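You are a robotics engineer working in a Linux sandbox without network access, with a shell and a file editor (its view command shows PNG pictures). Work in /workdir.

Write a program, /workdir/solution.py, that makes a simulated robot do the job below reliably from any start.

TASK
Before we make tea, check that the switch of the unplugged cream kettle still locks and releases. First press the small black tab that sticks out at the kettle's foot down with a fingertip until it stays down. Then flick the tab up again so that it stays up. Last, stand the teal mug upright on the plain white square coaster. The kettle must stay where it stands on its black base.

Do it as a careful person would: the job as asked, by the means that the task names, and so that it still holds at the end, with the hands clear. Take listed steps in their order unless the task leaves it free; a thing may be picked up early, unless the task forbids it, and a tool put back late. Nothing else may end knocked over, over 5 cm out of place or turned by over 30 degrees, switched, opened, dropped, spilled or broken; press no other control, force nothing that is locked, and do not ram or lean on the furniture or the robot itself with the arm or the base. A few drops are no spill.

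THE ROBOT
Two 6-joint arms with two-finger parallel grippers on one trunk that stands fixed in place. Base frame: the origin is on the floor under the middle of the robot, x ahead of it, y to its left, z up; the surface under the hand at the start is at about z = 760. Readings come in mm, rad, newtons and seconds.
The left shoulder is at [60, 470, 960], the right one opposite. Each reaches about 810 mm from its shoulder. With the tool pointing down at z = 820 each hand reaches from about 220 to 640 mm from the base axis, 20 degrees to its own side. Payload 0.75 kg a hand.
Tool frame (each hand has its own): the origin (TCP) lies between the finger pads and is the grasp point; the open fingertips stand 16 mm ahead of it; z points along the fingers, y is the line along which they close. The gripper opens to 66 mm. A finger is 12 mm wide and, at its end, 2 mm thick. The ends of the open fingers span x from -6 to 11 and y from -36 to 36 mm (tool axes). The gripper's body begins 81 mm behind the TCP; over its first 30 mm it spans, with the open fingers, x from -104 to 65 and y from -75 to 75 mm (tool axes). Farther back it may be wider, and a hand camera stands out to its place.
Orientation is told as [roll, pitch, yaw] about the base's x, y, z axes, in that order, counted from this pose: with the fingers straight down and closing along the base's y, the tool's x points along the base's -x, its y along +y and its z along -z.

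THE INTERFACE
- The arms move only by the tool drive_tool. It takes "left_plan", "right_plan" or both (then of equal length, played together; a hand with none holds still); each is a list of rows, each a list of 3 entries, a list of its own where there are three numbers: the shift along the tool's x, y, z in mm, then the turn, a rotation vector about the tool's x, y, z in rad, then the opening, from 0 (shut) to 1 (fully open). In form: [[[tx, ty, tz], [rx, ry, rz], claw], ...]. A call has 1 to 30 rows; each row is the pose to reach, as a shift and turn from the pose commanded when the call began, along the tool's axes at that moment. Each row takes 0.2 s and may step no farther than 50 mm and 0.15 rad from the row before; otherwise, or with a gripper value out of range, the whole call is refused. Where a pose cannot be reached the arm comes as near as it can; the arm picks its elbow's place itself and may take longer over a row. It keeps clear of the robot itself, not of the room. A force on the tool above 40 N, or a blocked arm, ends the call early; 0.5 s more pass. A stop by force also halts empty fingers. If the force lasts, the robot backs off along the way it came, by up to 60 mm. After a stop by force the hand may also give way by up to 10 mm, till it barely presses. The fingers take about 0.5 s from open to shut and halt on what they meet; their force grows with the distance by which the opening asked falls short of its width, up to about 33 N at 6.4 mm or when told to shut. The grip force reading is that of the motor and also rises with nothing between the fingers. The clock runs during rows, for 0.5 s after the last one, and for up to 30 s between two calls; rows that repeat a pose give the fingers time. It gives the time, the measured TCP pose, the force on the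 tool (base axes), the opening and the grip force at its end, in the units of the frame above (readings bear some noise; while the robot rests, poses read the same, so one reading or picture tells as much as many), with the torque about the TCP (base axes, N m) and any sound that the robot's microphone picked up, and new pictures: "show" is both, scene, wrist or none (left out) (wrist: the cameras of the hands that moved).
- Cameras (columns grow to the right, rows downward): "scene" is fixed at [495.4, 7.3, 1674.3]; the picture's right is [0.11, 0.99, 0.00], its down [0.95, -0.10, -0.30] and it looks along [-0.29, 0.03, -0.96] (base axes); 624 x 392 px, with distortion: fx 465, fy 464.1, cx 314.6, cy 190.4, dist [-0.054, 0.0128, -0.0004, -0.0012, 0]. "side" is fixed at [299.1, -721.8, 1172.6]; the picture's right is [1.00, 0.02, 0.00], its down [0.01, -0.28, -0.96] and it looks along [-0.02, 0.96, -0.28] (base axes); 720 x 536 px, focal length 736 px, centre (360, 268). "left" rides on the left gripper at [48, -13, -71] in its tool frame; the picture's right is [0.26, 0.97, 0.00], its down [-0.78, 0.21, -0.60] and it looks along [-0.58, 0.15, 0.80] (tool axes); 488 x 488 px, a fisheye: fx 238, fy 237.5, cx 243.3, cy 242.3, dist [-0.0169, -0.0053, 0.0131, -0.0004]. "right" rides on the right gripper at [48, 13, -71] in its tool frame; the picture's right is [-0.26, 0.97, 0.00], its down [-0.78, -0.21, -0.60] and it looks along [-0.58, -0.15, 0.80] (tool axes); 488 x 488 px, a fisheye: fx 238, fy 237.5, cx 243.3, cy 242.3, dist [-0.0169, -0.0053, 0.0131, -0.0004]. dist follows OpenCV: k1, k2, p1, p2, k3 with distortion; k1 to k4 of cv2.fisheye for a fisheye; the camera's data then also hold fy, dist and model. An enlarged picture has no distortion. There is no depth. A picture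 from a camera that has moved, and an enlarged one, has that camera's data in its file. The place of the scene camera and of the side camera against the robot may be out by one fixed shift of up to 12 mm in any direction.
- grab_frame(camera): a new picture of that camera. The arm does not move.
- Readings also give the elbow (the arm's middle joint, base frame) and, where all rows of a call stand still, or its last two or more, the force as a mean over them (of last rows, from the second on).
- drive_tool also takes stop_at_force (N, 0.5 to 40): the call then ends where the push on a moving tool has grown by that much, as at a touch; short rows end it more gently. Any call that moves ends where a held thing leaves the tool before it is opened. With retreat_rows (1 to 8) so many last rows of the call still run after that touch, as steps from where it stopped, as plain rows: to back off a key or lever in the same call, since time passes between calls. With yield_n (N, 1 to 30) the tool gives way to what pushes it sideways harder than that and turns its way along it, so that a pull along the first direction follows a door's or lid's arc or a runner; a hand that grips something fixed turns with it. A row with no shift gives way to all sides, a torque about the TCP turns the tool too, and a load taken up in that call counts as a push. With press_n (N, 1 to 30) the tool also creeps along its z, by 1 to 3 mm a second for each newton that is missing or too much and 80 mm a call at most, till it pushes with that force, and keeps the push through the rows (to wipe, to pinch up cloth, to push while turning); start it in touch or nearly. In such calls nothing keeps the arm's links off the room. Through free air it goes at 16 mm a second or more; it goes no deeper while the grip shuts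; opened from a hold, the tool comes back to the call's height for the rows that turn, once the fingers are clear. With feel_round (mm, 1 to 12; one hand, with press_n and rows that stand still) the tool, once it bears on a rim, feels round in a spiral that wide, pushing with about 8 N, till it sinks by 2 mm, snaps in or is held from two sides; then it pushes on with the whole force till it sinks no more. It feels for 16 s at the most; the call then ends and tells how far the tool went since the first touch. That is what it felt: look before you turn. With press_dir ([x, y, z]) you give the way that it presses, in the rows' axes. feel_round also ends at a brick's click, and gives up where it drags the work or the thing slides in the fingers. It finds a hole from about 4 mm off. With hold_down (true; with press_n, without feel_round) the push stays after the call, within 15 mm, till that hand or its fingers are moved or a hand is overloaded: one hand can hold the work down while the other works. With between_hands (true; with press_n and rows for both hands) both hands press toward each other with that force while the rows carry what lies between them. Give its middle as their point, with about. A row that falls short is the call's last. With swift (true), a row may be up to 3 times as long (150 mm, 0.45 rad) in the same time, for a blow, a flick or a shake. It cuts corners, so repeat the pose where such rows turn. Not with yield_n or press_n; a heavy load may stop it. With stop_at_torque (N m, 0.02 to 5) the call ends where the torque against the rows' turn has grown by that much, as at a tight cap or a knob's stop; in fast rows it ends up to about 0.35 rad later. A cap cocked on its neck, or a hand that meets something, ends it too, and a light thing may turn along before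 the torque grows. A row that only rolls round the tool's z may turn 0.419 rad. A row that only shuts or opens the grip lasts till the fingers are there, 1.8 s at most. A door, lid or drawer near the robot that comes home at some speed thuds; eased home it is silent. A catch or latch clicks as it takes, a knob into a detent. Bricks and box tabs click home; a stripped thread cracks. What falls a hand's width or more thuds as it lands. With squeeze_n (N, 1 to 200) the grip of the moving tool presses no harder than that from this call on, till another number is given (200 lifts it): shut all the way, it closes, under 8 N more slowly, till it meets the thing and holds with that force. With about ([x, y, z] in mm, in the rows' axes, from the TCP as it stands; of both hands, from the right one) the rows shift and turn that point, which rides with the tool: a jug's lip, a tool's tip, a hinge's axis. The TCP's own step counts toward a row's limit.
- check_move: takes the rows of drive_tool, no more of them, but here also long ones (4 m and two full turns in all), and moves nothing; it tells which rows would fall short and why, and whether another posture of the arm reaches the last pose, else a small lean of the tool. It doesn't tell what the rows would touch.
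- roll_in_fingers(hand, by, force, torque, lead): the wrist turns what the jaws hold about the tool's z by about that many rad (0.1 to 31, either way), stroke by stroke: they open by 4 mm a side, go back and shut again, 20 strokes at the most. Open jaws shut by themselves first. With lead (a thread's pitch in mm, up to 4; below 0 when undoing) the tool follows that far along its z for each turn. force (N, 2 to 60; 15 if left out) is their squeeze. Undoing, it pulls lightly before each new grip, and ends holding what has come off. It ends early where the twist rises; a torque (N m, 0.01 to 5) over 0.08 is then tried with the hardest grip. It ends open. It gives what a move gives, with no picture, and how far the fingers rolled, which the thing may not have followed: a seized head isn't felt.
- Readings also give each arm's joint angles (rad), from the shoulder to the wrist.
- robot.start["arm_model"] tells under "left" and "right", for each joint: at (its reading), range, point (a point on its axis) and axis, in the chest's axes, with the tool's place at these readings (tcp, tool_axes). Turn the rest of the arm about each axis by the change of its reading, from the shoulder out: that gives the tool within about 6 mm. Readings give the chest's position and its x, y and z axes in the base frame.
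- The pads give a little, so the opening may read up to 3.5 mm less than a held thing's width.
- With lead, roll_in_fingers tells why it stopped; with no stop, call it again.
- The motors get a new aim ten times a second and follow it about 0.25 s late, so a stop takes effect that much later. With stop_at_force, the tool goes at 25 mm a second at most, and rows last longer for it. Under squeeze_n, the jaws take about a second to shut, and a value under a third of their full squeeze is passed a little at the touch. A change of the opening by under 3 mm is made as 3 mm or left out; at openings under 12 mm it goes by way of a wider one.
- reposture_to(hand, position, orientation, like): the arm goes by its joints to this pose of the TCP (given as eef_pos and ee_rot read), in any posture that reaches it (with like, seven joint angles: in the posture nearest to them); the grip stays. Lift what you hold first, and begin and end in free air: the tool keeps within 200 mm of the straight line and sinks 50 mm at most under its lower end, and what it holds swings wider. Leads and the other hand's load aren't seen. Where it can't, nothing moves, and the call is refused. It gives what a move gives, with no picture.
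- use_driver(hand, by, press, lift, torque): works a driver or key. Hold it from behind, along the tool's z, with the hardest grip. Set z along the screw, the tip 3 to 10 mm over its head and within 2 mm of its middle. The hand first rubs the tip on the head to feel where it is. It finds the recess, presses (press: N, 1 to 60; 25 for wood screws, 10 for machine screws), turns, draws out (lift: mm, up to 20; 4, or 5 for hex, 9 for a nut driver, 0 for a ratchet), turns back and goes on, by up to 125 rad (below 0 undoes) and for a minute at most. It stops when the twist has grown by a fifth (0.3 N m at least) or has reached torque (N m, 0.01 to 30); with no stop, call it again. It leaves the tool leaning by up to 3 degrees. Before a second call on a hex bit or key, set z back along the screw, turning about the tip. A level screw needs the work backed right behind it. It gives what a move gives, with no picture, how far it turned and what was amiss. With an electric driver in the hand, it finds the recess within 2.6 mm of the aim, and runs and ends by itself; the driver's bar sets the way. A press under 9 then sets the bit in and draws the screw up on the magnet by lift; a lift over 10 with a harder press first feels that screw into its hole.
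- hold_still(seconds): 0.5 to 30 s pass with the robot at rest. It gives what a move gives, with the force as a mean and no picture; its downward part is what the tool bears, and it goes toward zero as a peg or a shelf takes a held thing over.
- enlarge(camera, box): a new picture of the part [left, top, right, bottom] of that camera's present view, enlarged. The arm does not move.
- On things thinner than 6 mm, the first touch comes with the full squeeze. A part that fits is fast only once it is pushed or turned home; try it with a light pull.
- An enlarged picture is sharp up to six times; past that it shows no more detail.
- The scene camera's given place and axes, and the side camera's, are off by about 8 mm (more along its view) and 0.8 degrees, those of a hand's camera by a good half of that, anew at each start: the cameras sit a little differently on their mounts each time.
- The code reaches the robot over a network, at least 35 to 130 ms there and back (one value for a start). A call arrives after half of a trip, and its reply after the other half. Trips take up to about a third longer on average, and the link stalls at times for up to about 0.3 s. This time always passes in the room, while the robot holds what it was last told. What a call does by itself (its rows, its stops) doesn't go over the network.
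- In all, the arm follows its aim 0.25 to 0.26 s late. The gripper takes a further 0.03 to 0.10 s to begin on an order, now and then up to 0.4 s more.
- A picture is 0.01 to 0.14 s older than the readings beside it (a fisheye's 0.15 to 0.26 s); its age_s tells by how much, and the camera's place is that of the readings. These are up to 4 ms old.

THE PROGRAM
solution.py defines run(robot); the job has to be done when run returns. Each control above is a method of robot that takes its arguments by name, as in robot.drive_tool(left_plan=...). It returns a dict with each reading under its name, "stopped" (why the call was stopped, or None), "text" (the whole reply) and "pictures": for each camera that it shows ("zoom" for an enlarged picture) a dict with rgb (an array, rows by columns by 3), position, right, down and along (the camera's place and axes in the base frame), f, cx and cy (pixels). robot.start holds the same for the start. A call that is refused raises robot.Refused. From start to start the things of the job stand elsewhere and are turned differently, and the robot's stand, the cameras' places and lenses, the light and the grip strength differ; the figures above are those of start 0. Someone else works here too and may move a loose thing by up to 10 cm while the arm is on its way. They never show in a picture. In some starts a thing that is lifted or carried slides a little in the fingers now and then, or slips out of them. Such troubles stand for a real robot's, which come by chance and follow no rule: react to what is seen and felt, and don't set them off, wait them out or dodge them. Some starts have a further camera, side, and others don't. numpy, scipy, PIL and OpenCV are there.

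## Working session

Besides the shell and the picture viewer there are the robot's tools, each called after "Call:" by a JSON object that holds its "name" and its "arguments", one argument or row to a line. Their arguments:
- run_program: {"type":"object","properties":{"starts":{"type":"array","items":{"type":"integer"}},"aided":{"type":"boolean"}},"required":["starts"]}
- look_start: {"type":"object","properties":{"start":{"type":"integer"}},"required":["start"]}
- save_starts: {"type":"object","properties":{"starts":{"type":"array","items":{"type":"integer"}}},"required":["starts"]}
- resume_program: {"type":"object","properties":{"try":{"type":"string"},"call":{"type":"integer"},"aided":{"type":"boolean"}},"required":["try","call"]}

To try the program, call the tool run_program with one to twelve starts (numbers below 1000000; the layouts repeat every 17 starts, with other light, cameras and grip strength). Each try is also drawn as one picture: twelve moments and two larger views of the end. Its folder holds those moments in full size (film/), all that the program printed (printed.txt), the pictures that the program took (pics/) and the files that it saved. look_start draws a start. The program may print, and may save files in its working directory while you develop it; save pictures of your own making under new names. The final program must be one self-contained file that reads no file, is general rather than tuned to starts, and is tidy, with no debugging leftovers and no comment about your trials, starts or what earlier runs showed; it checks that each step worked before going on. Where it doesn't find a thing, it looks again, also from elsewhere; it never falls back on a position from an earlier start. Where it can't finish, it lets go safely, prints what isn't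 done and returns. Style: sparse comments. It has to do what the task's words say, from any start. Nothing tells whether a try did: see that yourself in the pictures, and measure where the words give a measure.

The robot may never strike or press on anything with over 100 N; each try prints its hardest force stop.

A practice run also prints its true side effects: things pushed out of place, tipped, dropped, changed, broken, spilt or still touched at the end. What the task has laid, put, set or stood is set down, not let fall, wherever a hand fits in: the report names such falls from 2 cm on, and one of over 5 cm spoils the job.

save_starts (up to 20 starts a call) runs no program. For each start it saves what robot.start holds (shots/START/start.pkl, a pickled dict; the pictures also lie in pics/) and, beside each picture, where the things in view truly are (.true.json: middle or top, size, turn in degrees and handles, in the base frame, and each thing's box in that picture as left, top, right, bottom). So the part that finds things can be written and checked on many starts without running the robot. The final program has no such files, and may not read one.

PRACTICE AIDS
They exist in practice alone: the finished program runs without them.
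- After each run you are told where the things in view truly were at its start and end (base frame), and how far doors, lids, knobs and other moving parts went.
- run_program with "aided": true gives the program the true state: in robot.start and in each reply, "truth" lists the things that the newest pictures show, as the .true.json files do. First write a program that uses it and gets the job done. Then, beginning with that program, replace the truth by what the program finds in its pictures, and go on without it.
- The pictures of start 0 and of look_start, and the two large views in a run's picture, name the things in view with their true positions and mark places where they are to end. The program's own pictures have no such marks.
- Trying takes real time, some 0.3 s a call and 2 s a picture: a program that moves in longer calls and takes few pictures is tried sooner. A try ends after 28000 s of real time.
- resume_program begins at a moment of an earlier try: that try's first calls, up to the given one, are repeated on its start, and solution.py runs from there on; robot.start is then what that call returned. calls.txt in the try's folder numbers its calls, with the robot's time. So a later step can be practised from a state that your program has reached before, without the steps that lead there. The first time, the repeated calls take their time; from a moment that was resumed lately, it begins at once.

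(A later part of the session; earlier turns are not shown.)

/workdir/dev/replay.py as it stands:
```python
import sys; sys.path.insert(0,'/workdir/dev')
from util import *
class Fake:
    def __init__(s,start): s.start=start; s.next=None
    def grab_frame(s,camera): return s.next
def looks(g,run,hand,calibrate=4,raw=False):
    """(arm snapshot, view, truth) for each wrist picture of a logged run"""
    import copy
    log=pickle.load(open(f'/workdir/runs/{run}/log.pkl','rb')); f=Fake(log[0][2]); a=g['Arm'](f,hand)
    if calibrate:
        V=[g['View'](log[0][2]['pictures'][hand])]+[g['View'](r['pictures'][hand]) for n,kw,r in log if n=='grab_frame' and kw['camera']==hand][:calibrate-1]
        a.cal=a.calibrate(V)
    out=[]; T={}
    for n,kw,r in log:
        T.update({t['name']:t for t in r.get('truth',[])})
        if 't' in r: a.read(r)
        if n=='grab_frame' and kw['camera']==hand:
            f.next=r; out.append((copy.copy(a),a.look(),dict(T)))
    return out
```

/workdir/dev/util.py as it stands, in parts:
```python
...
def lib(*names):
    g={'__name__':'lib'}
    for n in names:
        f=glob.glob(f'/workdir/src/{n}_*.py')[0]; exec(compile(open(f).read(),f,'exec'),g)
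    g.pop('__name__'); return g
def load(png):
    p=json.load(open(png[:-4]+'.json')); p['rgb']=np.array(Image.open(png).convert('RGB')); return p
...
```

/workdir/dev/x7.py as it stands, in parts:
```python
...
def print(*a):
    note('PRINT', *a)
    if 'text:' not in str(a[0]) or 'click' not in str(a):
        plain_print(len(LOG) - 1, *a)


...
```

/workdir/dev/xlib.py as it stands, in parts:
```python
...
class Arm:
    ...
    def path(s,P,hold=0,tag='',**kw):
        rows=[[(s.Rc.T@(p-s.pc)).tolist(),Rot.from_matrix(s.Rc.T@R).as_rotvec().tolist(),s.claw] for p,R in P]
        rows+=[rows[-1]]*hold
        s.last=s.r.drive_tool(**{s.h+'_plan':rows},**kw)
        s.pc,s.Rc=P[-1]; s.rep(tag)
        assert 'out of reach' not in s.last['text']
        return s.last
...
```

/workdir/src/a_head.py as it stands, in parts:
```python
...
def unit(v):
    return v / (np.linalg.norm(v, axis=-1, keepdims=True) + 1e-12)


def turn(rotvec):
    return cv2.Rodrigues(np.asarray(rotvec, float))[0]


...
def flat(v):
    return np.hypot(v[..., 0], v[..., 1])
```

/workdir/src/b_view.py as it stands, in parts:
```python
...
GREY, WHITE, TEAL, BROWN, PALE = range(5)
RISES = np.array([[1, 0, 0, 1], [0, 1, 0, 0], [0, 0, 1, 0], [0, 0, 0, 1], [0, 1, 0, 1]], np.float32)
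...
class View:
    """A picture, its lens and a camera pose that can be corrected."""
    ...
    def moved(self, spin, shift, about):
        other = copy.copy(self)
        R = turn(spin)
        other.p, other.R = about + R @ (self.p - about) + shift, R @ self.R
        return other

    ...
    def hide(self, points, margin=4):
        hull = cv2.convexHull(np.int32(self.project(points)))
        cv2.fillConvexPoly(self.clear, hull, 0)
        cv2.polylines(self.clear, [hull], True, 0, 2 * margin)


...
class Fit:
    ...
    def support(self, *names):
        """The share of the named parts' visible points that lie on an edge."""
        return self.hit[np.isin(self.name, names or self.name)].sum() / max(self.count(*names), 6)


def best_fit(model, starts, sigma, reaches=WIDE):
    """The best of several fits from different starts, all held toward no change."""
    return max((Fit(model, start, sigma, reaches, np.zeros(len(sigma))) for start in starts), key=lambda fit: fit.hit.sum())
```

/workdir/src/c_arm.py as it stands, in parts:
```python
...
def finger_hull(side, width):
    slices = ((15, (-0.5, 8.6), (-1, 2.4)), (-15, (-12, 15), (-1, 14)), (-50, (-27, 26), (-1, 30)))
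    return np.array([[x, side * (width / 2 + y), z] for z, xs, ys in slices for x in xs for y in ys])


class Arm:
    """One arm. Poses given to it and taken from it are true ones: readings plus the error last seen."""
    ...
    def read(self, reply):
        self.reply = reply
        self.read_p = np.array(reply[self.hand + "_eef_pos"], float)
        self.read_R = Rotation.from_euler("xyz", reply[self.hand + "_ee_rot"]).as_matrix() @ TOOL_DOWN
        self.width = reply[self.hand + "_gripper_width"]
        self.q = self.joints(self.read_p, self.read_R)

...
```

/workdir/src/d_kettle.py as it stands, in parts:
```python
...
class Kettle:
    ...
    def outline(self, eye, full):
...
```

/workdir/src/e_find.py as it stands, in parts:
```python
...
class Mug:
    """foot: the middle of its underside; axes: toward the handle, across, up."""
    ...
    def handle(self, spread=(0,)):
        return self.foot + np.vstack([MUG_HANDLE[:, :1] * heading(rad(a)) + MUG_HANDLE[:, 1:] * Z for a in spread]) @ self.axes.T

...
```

View /workdir/pics/a.png

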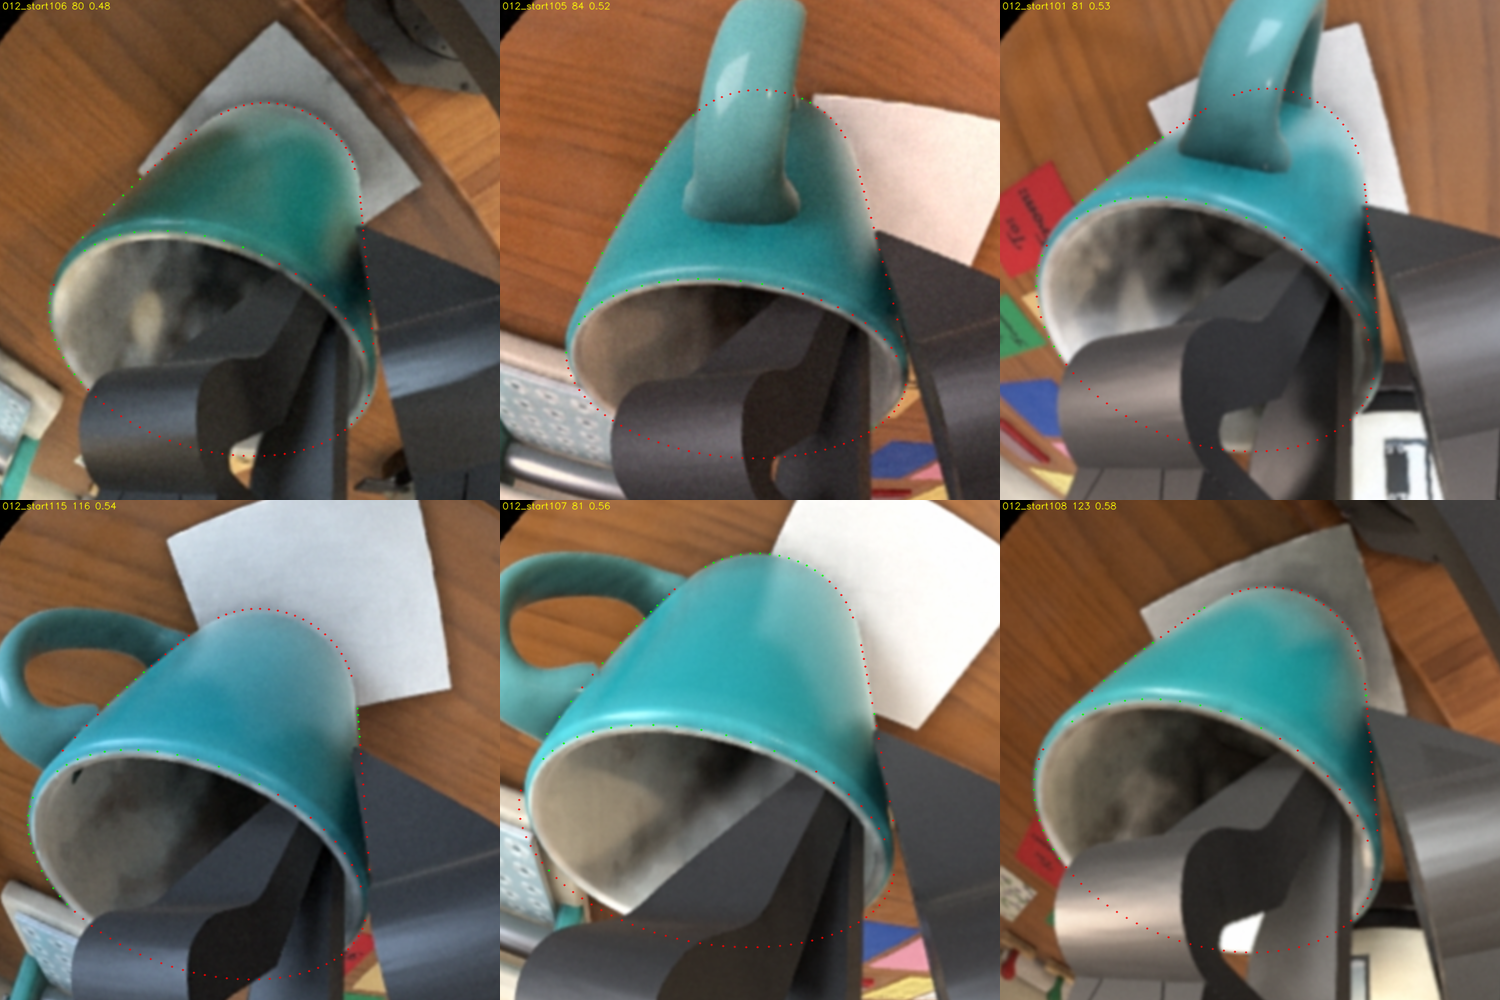

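```bash
cd /workdir; cat > dev/theld.py <<'E'
import sys; sys.path.insert(0,'dev')
from replay import *
g=lib('a','b','c','d','e','f','g'); globals().update(g)
import copy
R0=RISES.copy(); res={}
for d in sorted(glob.glob('runs/01[012]_*')):
    log=pickle.load(open(d+'/log.pkl','rb')); F=pickle.load(open(d+'/fits.pkl','rb')); T={}
    a=Arm(Fake(log[0][2]),'right'); fs={f[-1]:f for f in F if f[0]=='held'}
    for n,(name,kw,r) in enumerate(log):
        T.update({t['name']:t for t in r.get('truth',[])})
        if 't' in r: a.read(r)
        if n not in fs: continue
        _,p,R,pts,used,hit,_=fs[n]; v=View(r['pictures']['right']); v.p,v.R=p,R
        TR=R@a.lens[1].T; tp=p-TR@a.lens[0]
        for side in(-1,1): v.hide(tp+finger_hull(side,a.width)@TR.T)
        c=pts[:72].mean(0); x=unit(pts[0]-c); y=unit(pts[18]-c); ax=np.array([x,y,np.cross(x,y)]).T; mug=Mug(c-93.1*ax[:,2],ax)
        for name,w,mask in(('old',0,0),('mask',0,1),('warm.5',-.5,1),('warm1',-1,1)):
            RISES[TEAL,0]=w; u=copy.copy(v); u.clear=v.clear.copy()
            if mask and unit(v.p-mug.foot)@mug.axes[:,0]>0: u.hide(mug.handle((-9,9)),5)
            ch=lambda x:mug.moved(turn(mug.axes@x[:3]),x[3:],tp)
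            f=best_fit(lambda x,full:(u,ch(x).outline(u.p)),[np.zeros(6)],[.1,.1,0,4,4,6],(7,5,4,3,2))
            m=ch(f.x); res.setdefault(name,[]).append((f.support(),np.degrees(m.lean),flat(m.foot-mug.foot),(np.degrees(m.lean)-T['mug']['tilt']) if T else np.nan))
for k,v in res.items():
    v=np.array(v); print(k,len(v),'support pct',np.percentile(v[:,0],[0,5,25,50]),'lean',np.percentile(v[:,1],[50,90,100]),'shift',np.percentile(v[:,2],[50,90,100]),'lean err rms %.2f'%np.sqrt(np.nanmean(v[:,3]**2)))
E
python dev/theld.py
```

```text
old 199 support pct [0.48 0.53 0.67 0.77] lean [ 0.52  1.84 14.77] shift [0.1  0.52 2.48] lean err rms 0.71
mask 199 support pct [0.48 0.56 0.68 0.79] lean [ 0.51  1.83 14.77] shift [0.1  0.52 2.42] lean err rms 0.71
warm.5 199 support pct [0.49 0.59 0.71 0.79] lean [ 0.53  1.84 14.79] shift [0.13 0.77 2.39] lean err rms 0.71
warm1 199 support pct [0.52 0.67 0.77 0.83] lean [ 0.69  1.9  14.82] shift [0.36 1.68 2.62] lean err rms 0.68
```

```bash
cd /workdir && ls && wc -l src/*.py && cat src/a_head.py src/b_view.py
```

```text
__pycache__
dev
keep
pics
runs
shots
solution.py
src
start0
summ.py
   51 src/a_head.py
  170 src/b_view.py
  172 src/c_arm.py
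  159 src/d_kettle.py
  193 src/e_find.py
  105 src/f_switch.py
  254 src/g_mug.py
  120 src/h_job.py
 1224 total
"""Work the kettle's switch down and up with a fingertip, then stand the mug on the coaster.

The fixed cameras give rough places. The hands' readings are several degrees off, so all
close work is steered by fitting outlines of the things to the hand's own picture.
"""
import copy
import itertools

import cv2
import numpy as np
from scipy.spatial.transform import Rotation

rad = np.radians
X, Y, Z = np.eye(3)
ORIGIN = np.zeros(3)
TABLE = 760.0


class Trouble(Exception):
    pass


class Stopped(Trouble):
    pass


def unit(v):
    return v / (np.linalg.norm(v, axis=-1, keepdims=True) + 1e-12)


def turn(rotvec):
    return cv2.Rodrigues(np.asarray(rotvec, float))[0]


def rotvec(R):
    return Rotation.from_matrix(R).as_rotvec()


def heading(angle):
    angle = np.asarray(angle, float)
    return np.stack([np.cos(angle), np.sin(angle), 0 * angle], -1)


def wrap(angle):
    return (angle + np.pi) % (2 * np.pi) - np.pi


def flat(v):
    return np.hypot(v[..., 0], v[..., 1])


# ---------------------------------------------------------------- pictures and outline fitting

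# Kinds of edge: which of the planes (warm, blue, teal, brown) may rise across them.
GREY, WHITE, TEAL, BROWN, PALE = range(5)
RISES = np.array([[1, 0, 0, 1], [0, 1, 0, 0], [0, 0, 1, 0], [0, 0, 0, 1], [0, 1, 0, 1]], np.float32)
WIDE = 14, 10, 7, 5, 4, 3, 2


class View:
    """A picture, its lens and a camera pose that can be corrected."""

    def __init__(self, pic):
        self.p = np.array(pic["position"], float)
        u, _, v = np.linalg.svd(np.array([pic["right"], pic["down"], pic["along"]], float).T)
        self.R = u @ v
        self.f = np.array([pic["f"], pic.get("fy", pic["f"])])
        self.c = np.array([pic["cx"], pic["cy"]])
        self.model = pic.get("model")
        self.k = np.array(pic.get("dist", np.zeros(5)), float)
        self.rgb = cv2.GaussianBlur(np.asarray(pic["rgb"])[..., :3].astype(np.float32), (0, 0), 0.7)
        r, g, b = np.moveaxis(self.rgb, -1, 0)
        teal = (g + b - 2 * r) / (r + g + b + 60)
        self.planes = np.dstack([np.sqrt(np.clip(2 * r - b, 0, 300) + 10) / 12, np.sqrt(b + 10) / 9, teal, -teal])
        self.clear = np.ones(r.shape, np.uint8)
        if self.model == "fisheye":
            lit = cv2.morphologyEx(np.uint8(self.rgb.max(2) > 12), cv2.MORPH_CLOSE, np.ones((5, 5)))
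            self.clear[:] = 0
            cv2.fillConvexPoly(self.clear, cv2.convexHull(cv2.findNonZero(lit)), 1)
            self.clear = cv2.erode(self.clear, np.ones((13, 13)))

    def moved(self, spin, shift, about):
        other = copy.copy(self)
        R = turn(spin)
        other.p, other.R = about + R @ (self.p - about) + shift, R @ self.R
        return other

    def project(self, points):
        q = (points - self.p) @ self.R
        k = self.k
        if self.model == "fisheye":
            r = flat(q) + 1e-9
            t = np.minimum(np.arctan2(r, q[..., 2]), 1.5)
            s = t * t
            xy = q[..., :2] * (t * (1 + s * (k[0] + s * (k[1] + s * (k[2] + s * k[3])))) / r)[..., None]
        else:
            xy = np.clip(q[..., :2] / np.maximum(q[..., 2:], 1e-3), -3, 3)
            x, y = xy[..., 0], xy[..., 1]
            s = x * x + y * y
            g = 1 + s * (k[0] + s * (k[1] + s * k[4]))
            xy = np.stack([x * g + 2 * k[2] * x * y + k[3] * (s + 2 * x * x),
                           y * g + 2 * k[3] * x * y + k[2] * (s + 2 * y * y)], -1)
        return xy * self.f + self.c

    def on_level(self, uv, z):
        """The points at height z that show at these pixels."""
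        seen = (np.asarray(uv, float) - self.c) / self.f
        xy = seen.copy()
        for _ in range(12):
            size = flat(xy)[..., None] + 1e-9
            if self.model == "fisheye":
                ray = np.concatenate([xy * np.sin(size) / size, np.cos(size)], -1) @ self.R.T
            else:
                ray = np.concatenate([xy, np.ones_like(size)], -1) @ self.R.T
            xy += seen - (self.project(self.p + ray) - self.c) / self.f
        return self.p + ray * (z - self.p[2]) / np.minimum(ray[..., 2:], -1e-3)

    def sees(self, uv):
        return sample(self.clear, uv, cv2.INTER_NEAREST) > 0

    def hide(self, points, margin=4):
        hull = cv2.convexHull(np.int32(self.project(points)))
        cv2.fillConvexPoly(self.clear, hull, 0)
        cv2.polylines(self.clear, [hull], True, 0, 2 * margin)


def sample(image, uv, how=cv2.INTER_LINEAR):
    at = np.float32(uv).reshape(-1, 2)
    count = len(at)
    at = np.vstack([at, np.zeros((-count % 512 or 512, 2), np.float32)]).reshape(-1, 512, 2)
    got = cv2.remap(image, at, None, how, borderMode=cv2.BORDER_CONSTANT)
    return got.reshape((-1,) + image.shape[2:])[:count].reshape(uv.shape[:-1] + image.shape[2:])


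class Outline:
    """Edge points, each with a tangent and the side toward which its kind of edge rises."""

    def __init__(self):
        self.parts = []

    def add(self, name, kind, points, tangent, high, used=True):
        n = len(points)
        self.parts.append((points, np.broadcast_to(tangent, (n, 3)), np.broadcast_to(high, (n, 3)),
                           np.broadcast_to(used, n), np.full(n, kind), np.full(n, name)))

    def line(self, name, kind, a, b, high, count, used=True):
        s = (np.arange(count)[:, None] + 0.5) / count
        self.add(name, kind, a + s * (b - a), unit(b - a), high, used)

    def done(self):
        self.points, self.tangent, self.high, self.used, self.kind, self.name = (
            np.concatenate(column) for column in zip(*self.parts))
        return self

    def in_picture(self, view):
        uv = view.project(self.points)
        along = unit(view.project(self.points + 0.1 * self.tangent) - uv)
        normal = along[:, ::-1] * [1, -1]
        side = np.sum(normal * (view.project(self.points + 0.1 * self.high) - uv), 1)
        return uv, normal * np.where(side < 0, -1, 1)[:, None]


def find_edges(view, uv, normal, kind, reach):
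    """Offset and strength of the best rising edge along each normal."""
    steps = np.arange(-reach - 1.5, reach + 1.6, 0.5)
    at = uv[:, None] + steps[:, None] * normal[:, None]
    rows = np.arange(len(uv))
    profile = sample(view.planes, at) * RISES[kind][:, None]
    clear = view.sees(at)
    rise = (profile[:, 4:] - profile[:, :-4]).max(2) * (clear[:, 4:] & clear[:, :-4])
    steps = steps[3:-3]
    peak = (rise[:, 1:-1] >= rise[:, :-2]) & (rise[:, 1:-1] >= rise[:, 2:])
    best = np.argmax(peak * rise[:, 1:-1] * np.exp(-0.5 * (steps / reach) ** 2), 1)
    a, b, c = (rise[rows, best + i] for i in range(3))
    offset = steps[best] + np.clip(0.25 * (c - a) / np.maximum(2 * b - a - c, 1e-6), -0.25, 0.25)
    return offset, b * peak[rows, best]


class Fit:
    """Pulls an outline onto a picture's edges; model(x, full) gives the view and the outline."""

    def __init__(self, model, x, sigma, reaches, prior=None):
        x, sigma = np.array(x, float), np.array(sigma, float)
        prior = x.copy() if prior is None else np.array(prior, float)
        free = np.flatnonzero(sigma)
        for reach in reaches:
            view, outline = model(x, True)
            uv, normal = outline.in_picture(view)
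            used = outline.used & view.sees(uv)
            offset, rise = find_edges(view, uv, normal, outline.kind, reach)
            trust = used * np.clip((rise - 0.03) / 0.08, 0, 1)
            J = np.empty((len(uv), len(free)))
            for column, i in enumerate(free):
                near = x.copy()
                near[i] += 1e-3 * sigma[i]
                v, o = model(near, False)
                J[:, column] = 1e3 * np.sum((v.project(o.points) - uv) * normal, 1)
            step = np.zeros(len(free))
            pull = (prior - x)[free] / sigma[free]
            for spread in np.maximum(0.6, reach * np.array([0.6, 0.4, 0.25, 0.25])):
                w = trust / (1 + ((offset - J @ step) / spread) ** 2) ** 2 / max(1.0, spread ** 2)
                H = J.T @ (J * w[:, None]) + np.eye(len(free))
                step = np.linalg.solve(H, J.T @ (w * offset) + pull)
            x[free] += step * sigma[free]
        self.x, self.name, self.used = x, outline.name, used
        self.hit = trust * (np.abs(offset - J @ step) < 1.2)
        self.view, self.outline = model(x, True)

    def count(self, *names):
        return int(np.sum(self.used & np.isin(self.name, names or self.name)))

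    def support(self, *names):
        """The share of the named parts' visible points that lie on an edge."""
        return self.hit[np.isin(self.name, names or self.name)].sum() / max(self.count(*names), 6)


def best_fit(model, starts, sigma, reaches=WIDE):
    """The best of several fits from different starts, all held toward no change."""
    return max((Fit(model, start, sigma, reaches, np.zeros(len(sigma))) for start in starts), key=lambda fit: fit.hit.sum())
```

```bash
cd /workdir && cat src/c_arm.py src/d_kettle.py
```

```text
# ---------------------------------------------------------------- arms

UPPER_ARM, FOREARM, HAND = 305.85, 300.0, 199.8
JOINT_LOW = np.array([-3.0, -3.1, 0.3, -3.0, 0.15, -3.0])
JOINT_HIGH = np.array([3.0, -0.19, 2.85, 3.0, 2.16, 3.0])
LEAST_STEP = np.array([0.8, 0.8, 1.8, 4.0, 3.0, 8.0]) * 1e-3
TOOL_DOWN = np.diag([-1.0, 1.0, -1.0])
FLANGE = np.array([[0, 0, 1.0], [0, 1, 0], [-1, 0, 0]])
FULL_OPENING = 66.0


def tool_frame(toward, tilt, roll=0.0):
    """Fingers leaning from straight down toward a heading, then rolled about their own line."""
    return turn(toward * Z) @ turn(-tilt * Y) @ TOOL_DOWN @ turn(roll * Z)


def trailing(q, ways):
    """How far (rad) the joints trail their commands after moving these ways; the shoulder's share grows with reach."""
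    lag = ways * np.array([2.4, 0, 6.0, 2.0, 3.5, 2.5])
    lag[1] = (ways[1] - 1) * (2.3 + 0.035 * (UPPER_ARM * np.cos(q[1]) + FOREARM * np.cos(q[1] + q[2])))
    return lag / 1000


def finger_outline(width):
    outline = Outline()
    for side in (-1, 1):
        front, back = (np.array([x, side * (width / 2 - 0.85), 15]) for x in (8.6, -0.4))
        outline.line("tip", BROWN, front - X, back + X, 0.3 * Z - side * Y, 8)
        way = np.array([-0.38, side * 0.1, -1])
        outline.line("inner", BROWN, back + 1.5 * way, back + 30 * way, -side * Y, 16)
        corner, way = front + side * 3.2 * Y, np.array([0.21, side * 0.39, -1])
        outline.line("outer", BROWN, corner + 1.5 * way, corner + 24 * way, X + 0.5 * Z + 0.3 * side * Y, 16)
    return outline.done()


def finger_hull(side, width):
    slices = ((15, (-0.5, 8.6), (-1, 2.4)), (-15, (-12, 15), (-1, 14)), (-50, (-27, 26), (-1, 30)))
    return np.array([[x, side * (width / 2 + y), z] for z, xs, ys in slices for x in xs for y in ys])


class Arm:
    """One arm. Poses given to it and taken from it are true ones: readings plus the error last seen."""

    def __init__(self, robot, hand):
        self.robot, self.hand = robot, hand
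        self.side = 1 if hand == "left" else -1
        self.shoulder = np.array(robot.start["arm_model"][hand]["point"][1]) + robot.start["chest position"]
        self.spin, self.shift = np.eye(3), np.zeros(3)
        self.read(robot.start)
        self.aim, self.ways = self.q.copy(), np.zeros(6)
        self.opening = FULL_OPENING
        first = View(robot.start["pictures"][hand])
        self.lens = self.given_lens = self.read_R.T @ (first.p - self.read_p), self.read_R.T @ first.R

    def read(self, reply):
        self.reply = reply
        self.read_p = np.array(reply[self.hand + "_eef_pos"], float)
        self.read_R = Rotation.from_euler("xyz", reply[self.hand + "_ee_rot"]).as_matrix() @ TOOL_DOWN
        self.width = reply[self.hand + "_gripper_width"]
        self.q = self.joints(self.read_p, self.read_R)

    @property
    def p(self):
        return self.read_p + self.shift

    @property
    def R(self):
        return self.spin @ self.read_R

    def joints(self, p, R):
        d = p - HAND * R[:, 2] - self.shoulder
        span = min(np.linalg.norm(d), UPPER_ARM + FOREARM - 1e-3)
        waist = np.arctan2(d[1], d[0])
        lift = -np.arctan2(d[2], flat(d)) - np.arccos(
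            (UPPER_ARM ** 2 + span ** 2 - FOREARM ** 2) / (2 * UPPER_ARM * span))
        elbow = np.arccos((span ** 2 - UPPER_ARM ** 2 - FOREARM ** 2) / (2 * UPPER_ARM * FOREARM))
        M = (turn(waist * Z) @ turn((lift + elbow) * Y)).T @ R @ FLANGE.T
        return np.array([waist, lift, elbow, np.arctan2(M[1, 0], -M[2, 0]),
                         np.arccos(np.clip(M[0, 0], -1, 1)), np.arctan2(M[0, 1], M[0, 2])])

    def pose_at(self, q):
        upper = turn(q[0] * Z) @ turn(q[1] * Y)
        fore = upper @ turn(q[2] * Y)
        R = fore @ turn(q[3] * X) @ turn(q[4] * Y) @ turn(q[5] * X) @ FLANGE
        return self.shoulder + UPPER_ARM * upper[:, 0] + FOREARM * fore[:, 0] + HAND * R[:, 2], R

    def placed(self, p, R):
        """A stand-in for this arm at another pose, to plan with."""
        other = copy.copy(self)
        other.read_p, other.read_R = p - self.shift, self.spin.T @ R
        other.q = self.joints(other.read_p, other.read_R)
        return other

    def route(self, points, R, speed):
        corners = [self.read_p] + [p - self.shift for p in points]
        R = self.spin.T @ R
        marks = np.cumsum([0] + [np.linalg.norm(b - a) + 1e-6 for a, b in zip(corners, corners[1:])])
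        change, twist = self.joints(corners[-1], R) - self.q, rotvec(self.read_R.T @ R)
        count = int(np.ceil(max(marks[-1] / (0.2 * speed), np.abs(change).max() / 0.1)))
        for share in np.union1d(np.arange(1, count + 1) / count, marks[1:-1] / marks[-1]):
            p = np.array([np.interp(share * marks[-1], marks, axis) for axis in np.transpose(corners)])
            if np.linalg.norm(twist) > 0.3 or abs(change[5]) > 2:
                yield self.joints(p, self.pose_at(self.q + share * change)[1])
            else:
                yield self.joints(p, self.read_R @ turn(share * twist))

    def go(self, *points, R=None, speed=150.0, **options):
        """Moves the TCP along straight lines through the points, ending in the orientation R."""
        aims, q, ways = [], self.q, self.ways
        bias = self.aim - q - trailing(q, ways)
        for there in self.route(points, self.R if R is None else R, speed):
            if np.any(there < np.minimum(JOINT_LOW, self.q) - 0.04) or np.any(there > np.maximum(JOINT_HIGH, self.q) + 0.04):
                raise Trouble(f"the {self.hand} arm does not reach {np.round(points[-1])}")
            moving = np.abs(there - q) > LEAST_STEP
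            ways, q = np.where(moving, np.sign(there - q), ways), np.where(moving, there, q)
            aims.append(q + bias + trailing(q, ways))
        self.ways = ways
        self.play(aims, **options)

    def play(self, aims, **options):
        path = [self.aim]
        for aim in aims:
            (p0, R0), (p1, R1), last = self.pose_at(path[-1]), self.pose_at(aim), path[-1]
            count = 1 + int(max(np.linalg.norm(p1 - p0) / 45, np.linalg.norm(rotvec(R0.T @ R1)) / 0.13))
            path += [last + (aim - last) * (i + 1) / count for i in range(count)]
        path = path[1:] + path[-1:]
        for first in range(0, len(path), 30):
            p0, R0 = self.pose_at(self.aim)
            poses = [self.pose_at(aim) for aim in path[first:first + 30]]
            rows = [[(R0.T @ (p - p0)).tolist(), rotvec(R0.T @ R).tolist(), self.opening / FULL_OPENING]
                    for p, R in poses]
            self.read(self.robot.drive_tool(**{self.hand + "_plan": rows}, **options))
            self.aim = path[first:first + 30][-1]
            if self.reply["stopped"] or "out of reach" in self.reply["text"]:
                self.aim, self.ways = self.q.copy(), np.zeros(6)
                raise Stopped(f"the {self.hand} arm was stopped: {self.reply['stopped'] or 'out of reach'}")

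    def settle(self, p, R=None, within=1.5, **options):
        R = self.R if R is None else R
        for _ in range(4):
            if np.linalg.norm(p - self.p) < within and np.linalg.norm(rotvec(self.R.T @ R)) < 0.025:
                break
            self.go(p, R=R, **options)

    def grip(self, opening, **options):
        self.opening = opening
        self.play([self.aim] * 3, **options)

    def look(self):
        view = View(self.robot.grab_frame(camera=self.hand)["pictures"][self.hand])
        view.p, view.R = self.p + self.R @ self.lens[0], self.R @ self.lens[1]
        for side in (-1, 1):
            view.hide(self.p + finger_hull(side, self.width) @ self.R.T)
        return view

    def correct(self, spin, shift):
        self.spin, self.shift = turn(spin) @ self.spin, self.shift + shift

    def calibrate(self, views):
        """Finds where the camera sits from the fingers' outline in pictures with differing backgrounds."""
        view = copy.copy(views[0])
        view.p, view.R = self.given_lens
        view.planes = np.max([v.planes for v in views], 0)
        view.clear = np.ones_like(view.clear)
        outline = finger_outline(self.width)
        fit = best_fit(lambda x, full: (view.moved(x[:3], x[3:], view.p), outline),
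                       [[0, 0, 0, *shift] for shift in itertools.product((0, -6, 6), repeat=3)], [0.008] * 3 + [5] * 3)
        if fit.support() > 0.55:
            self.lens = fit.view.p, fit.view.R
        return fit.support()


# ---------------------------------------------------------------- the kettle

BASE_RADIUS, BASE_TOP, FOOT_RADIUS, FOOT, TAPER = 89.5, TABLE + 22.2, 79.3, TABLE + 32.7, 0.103
KETTLE_TOP = TABLE + 245
PIVOT_RADIUS, PIVOT = 72.5, TABLE + 38
PADDLE_MIDDLE, PADDLE_HALF = np.array([39.4, 0, -0.6]), np.array([14.05, 12.7, 2.95])
TAB_DOWN = rad(14)
GAUGE_TURN, HANDLE_TURN = rad(-41.4), rad(60)


def ring(centre, radius, z, count):
    angles = np.arange(count) * 2 * np.pi / count
    return centre * [1, 1, 0] + z * Z + radius * heading(angles), heading(angles), heading(angles + np.pi / 2)


def flanks(centre, radius, z, taper, eye):
    """The outward directions at which a round, upright body's outline lies."""
    d = eye - centre
    half = np.arccos(np.clip((radius - taper * (eye[2] - z)) / flat(d), -1, 1))
    return heading(np.arctan2(d[1], d[0]) + np.array([-half, half]))


class Kettle:
    """centre: the body's axis at z = 0; yaw: the tab's heading; tilt: how far the tab is down."""

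    def __init__(self, centre, yaw, tilt=0.0, base_offset=np.zeros(3)):
        self.centre, self.yaw, self.tilt, self.base_offset = centre * [1, 1, 0], yaw, tilt, base_offset

    @staticmethod
    def radius(z):
        return FOOT_RADIUS - TAPER * (z - FOOT)

    def wall(self, way, z):
        return self.centre + self.radius(z) * way + z * Z

    def on_tab(self, point, tilt):
        """A point given as (outward, across, up) from the tab's pivot."""
        return self.centre + PIVOT_RADIUS * heading(self.yaw) + PIVOT * Z + turn(self.yaw * Z) @ turn(tilt * Y) @ point

    def clearance(self, points):
        local = (points - self.centre) @ turn((self.yaw + HANDLE_TURN) * Z)
        z = local[:, 2]
        body = flat(local) - self.radius(z)
        handle = np.hypot(np.maximum(np.abs(local[:, 0] - 70) - 72, 0), local[:, 1]) - 14
        spout = np.maximum(flat(local + [65, 0, 0]) - 32, TABLE + 160 - z)
        return np.maximum(np.minimum(np.minimum(body, handle), spout), z - KETTLE_TOP).min()

    def tab_clearance(self, points):
        d = points - self.on_tab(PADDLE_MIDDLE, 0)
        return np.maximum(flat(d) - 19, d[:, 2] - 4).min()

    def outline(self, eye, full):
        outline, base = Outline(), self.centre + self.base_offset
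        points, out, along = ring(base, BASE_RADIUS, TABLE + 1.3, 72)
        outline.add("base", GREY, points, along, out - 0.5 * Z, np.sum((eye - points) * out, 1) > 0)
        points, out, along = ring(base, BASE_RADIUS, BASE_TOP, 72)
        outline.add("base", GREY, points, along, out, np.sum((eye - points) * out, 1) < 0)
        points, out, along = ring(self.centre, FOOT_RADIUS, FOOT, 72)
        outline.add("foot", WHITE, points, along, Z - 0.1 * out, np.sum(unit(eye - points) * (out + 0.08 * Z), 1) > 0.1)
        for out in flanks(self.centre, FOOT_RADIUS, FOOT, TAPER, eye):
            outline.line("body", WHITE, self.wall(out, FOOT + 5), self.wall(out, FOOT + 138), -out, 16)

        out, across = heading(self.yaw + GAUGE_TURN), 12.3 * heading(self.yaw + GAUGE_TURN + np.pi / 2)
        low, high = self.wall(out, FOOT + 17.8), self.wall(out, FOOT + 127.8)
        facing = unit(eye - low) @ out > 0.3
        for side, end in ((-1, low), (1, high)):
            outline.line("gauge", WHITE, low + side * across, high + side * across, side * across, 14, facing)
            outline.line("gauge", WHITE, end - 0.8 * across, end + 0.8 * across, side * Z, 5, facing)

        axes, middle, rounding = turn(self.yaw * Z) @ turn(self.tilt * Y), self.on_tab(PADDLE_MIDDLE, self.tilt), 2.45
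        core = PADDLE_HALF - rounding
        for i, j in ((0, 1), (1, 0)):
            for sides in itertools.product((-1, 1), repeat=2):
                sign = sides[0] * np.eye(3)[j] + sides[1] * Z
                sight = axes.T @ (eye - middle) - sign * core
                out = unit(np.cross(np.eye(3)[i], sight))
                out *= np.sign(out @ sign)
                at, half = middle + axes @ (sign * core + rounding * out), core[i] * axes[:, i]
                outline.line("tab", GREY, at - half, at + half, axes @ out, 10, (sight * sign)[j] * (sight * sign)[2] < 0)
        outline.done()

        if full:
            depths = np.r_[-np.arange(3, 200, 4.0), np.arange(3, 120, 3.0)]
            probes = outline.points[:, None] + depths[:, None] * unit(outline.points - eye)[:, None]
            z, is_tab = probes[..., 2], outline.name == "tab"
            solid = (z > TABLE) & ((z < BASE_TOP) & (flat(probes - base) < BASE_RADIUS - 0.5) | (z < TABLE + 215) & (
                flat(probes - self.centre) < np.minimum(self.radius(z), FOOT_RADIUS) - 0.8))
            paddle = np.all(np.abs((probes - middle) @ axes) < PADDLE_HALF + 1.5, -1) & ~is_tab[:, None]
            outline.used &= ~(solid | paddle)[:, depths < 0].any(1) & ~(is_tab & solid[:, depths > 0].any(1))
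        return outline


def grid(*spans, count=4):
    return np.array(list(itertools.product(*(np.linspace(a, b, count) for a, b in spans))))


HAND_POINTS = np.vstack([
    [[x, y, z] for x, z in ((-92, -82), (-104, -104), (-67, -126), (-55, -104), (-73, -93)) for y in (-22, 0, 22)],
    grid((-28, 28), (-75, 75), (-92, -72)), grid((38, 65), (-23, 23), (-88, -64), count=3),
    grid((-30, 30), (-30, 30), (-220, -100)), finger_hull(-1, FULL_OPENING), finger_hull(1, FULL_OPENING)])
# The lower fingertip, with the hand rolled so that its jaws open up and down.
FINGERTIP = np.array([4.0, FULL_OPENING / 2, 15.0])
TOUCH, ABOVE_TAB = np.array([44.0, 0, 0]), np.array([56.0, 0, 50])


def margin(arm, kettle, joints, gap):
    """Room left to the joints' limits and to the kettle in these postures; 1 is ample."""
    joints = np.array(list(joints))
    slack = min(np.min(joints - JOINT_LOW), np.min(JOINT_HIGH - joints))
    points = np.vstack([p + arm.shift + HAND_POINTS @ (arm.spin @ R).T for p, R in map(arm.pose_at, joints)])
    return min(slack / 0.15, kettle.clearance(points) / gap)


def switch_stance(arms, kettle):
    """The arm and the hand's orientation that reach the tab from its side with the most room."""
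    top, low = kettle.on_tab(TOUCH, 0) + 15 * Z, kettle.on_tab(TOUCH, TAB_DOWN) - 20 * Z
    choices = []
    for arm, slant, tilt, roll in itertools.product(arms, range(100, 146, 5), (50, 55), (-90, -80, -70)):
        toward = kettle.yaw + rad(slant)
        R = tool_frame(toward, rad(tilt), rad(roll))
        room = margin(arm, kettle, (arm.placed(tip - R @ FINGERTIP, R).q for tip in (top, low, low - 25 * heading(toward))), 20)
        choices.append((min(room, 1.0) + 0.1 * room + 0.01 * tilt - 0.003 * roll + 0.1 * arm.side, arm, R))
    return max(choices, key=lambda choice: choice[0])[1:]


def viewpoint(arm, kettle, R):
    """A pose on the way to the tab that is safe before the hand's error is known."""
    hover, choices = kettle.on_tab(ABOVE_TAB, 0) - R @ FINGERTIP, []
    for swing, back, up in itertools.product((0, -15, -30, -45), (30, 70), (140, 170, 200)):
        S = turn(rad(swing) * Z)
        p = hover + 30 * heading(kettle.yaw) - back * unit(R[:, 2] * [1, 1, 0]) + (up - 50) * Z
        p = kettle.centre + S @ (p - kettle.centre)
        room = min(margin(arm, kettle, arm.route(overhead(arm.p, p), S @ R, 200), 50),
                   margin(arm, kettle, arm.placed(p, S @ R).route([hover], R, 200), 25))
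        choices.append((min(room, 1.0) + 0.002 * swing - 0.001 * up, p, S @ R))
    return max(choices, key=lambda choice: choice[0])[1:]


def overhead(start, end):
    """A way between a parked hand and a lower place that keeps its height for most of the distance."""
    high, low = (start, end) if start[2] > end[2] else (end, start)
    return [high + 0.6 * (low - high) * [1, 1, 0], end]


def fit_kettle(view, about, kettle, sigma, starts, reaches):
    """Unknowns: the camera's spin and shift, the kettle's place and yaw, the tab's tilt, the base's offset."""
    def changed(x):
        return Kettle(kettle.centre + [x[6], x[7], 0], kettle.yaw + x[8], x[9], kettle.base_offset + [x[10], x[11], 0])

    def model(x, full):
        moved = view.moved(x[:3], x[3:6], about)
        return moved, changed(x).outline(moved.p, full)

    prior = np.zeros(12)
    prior[9] = kettle.tilt
    best = max((Fit(model, prior + start, sigma, reaches, prior) for start in starts), key=lambda fit: fit.hit.sum())
    return best, changed(best.x)
```

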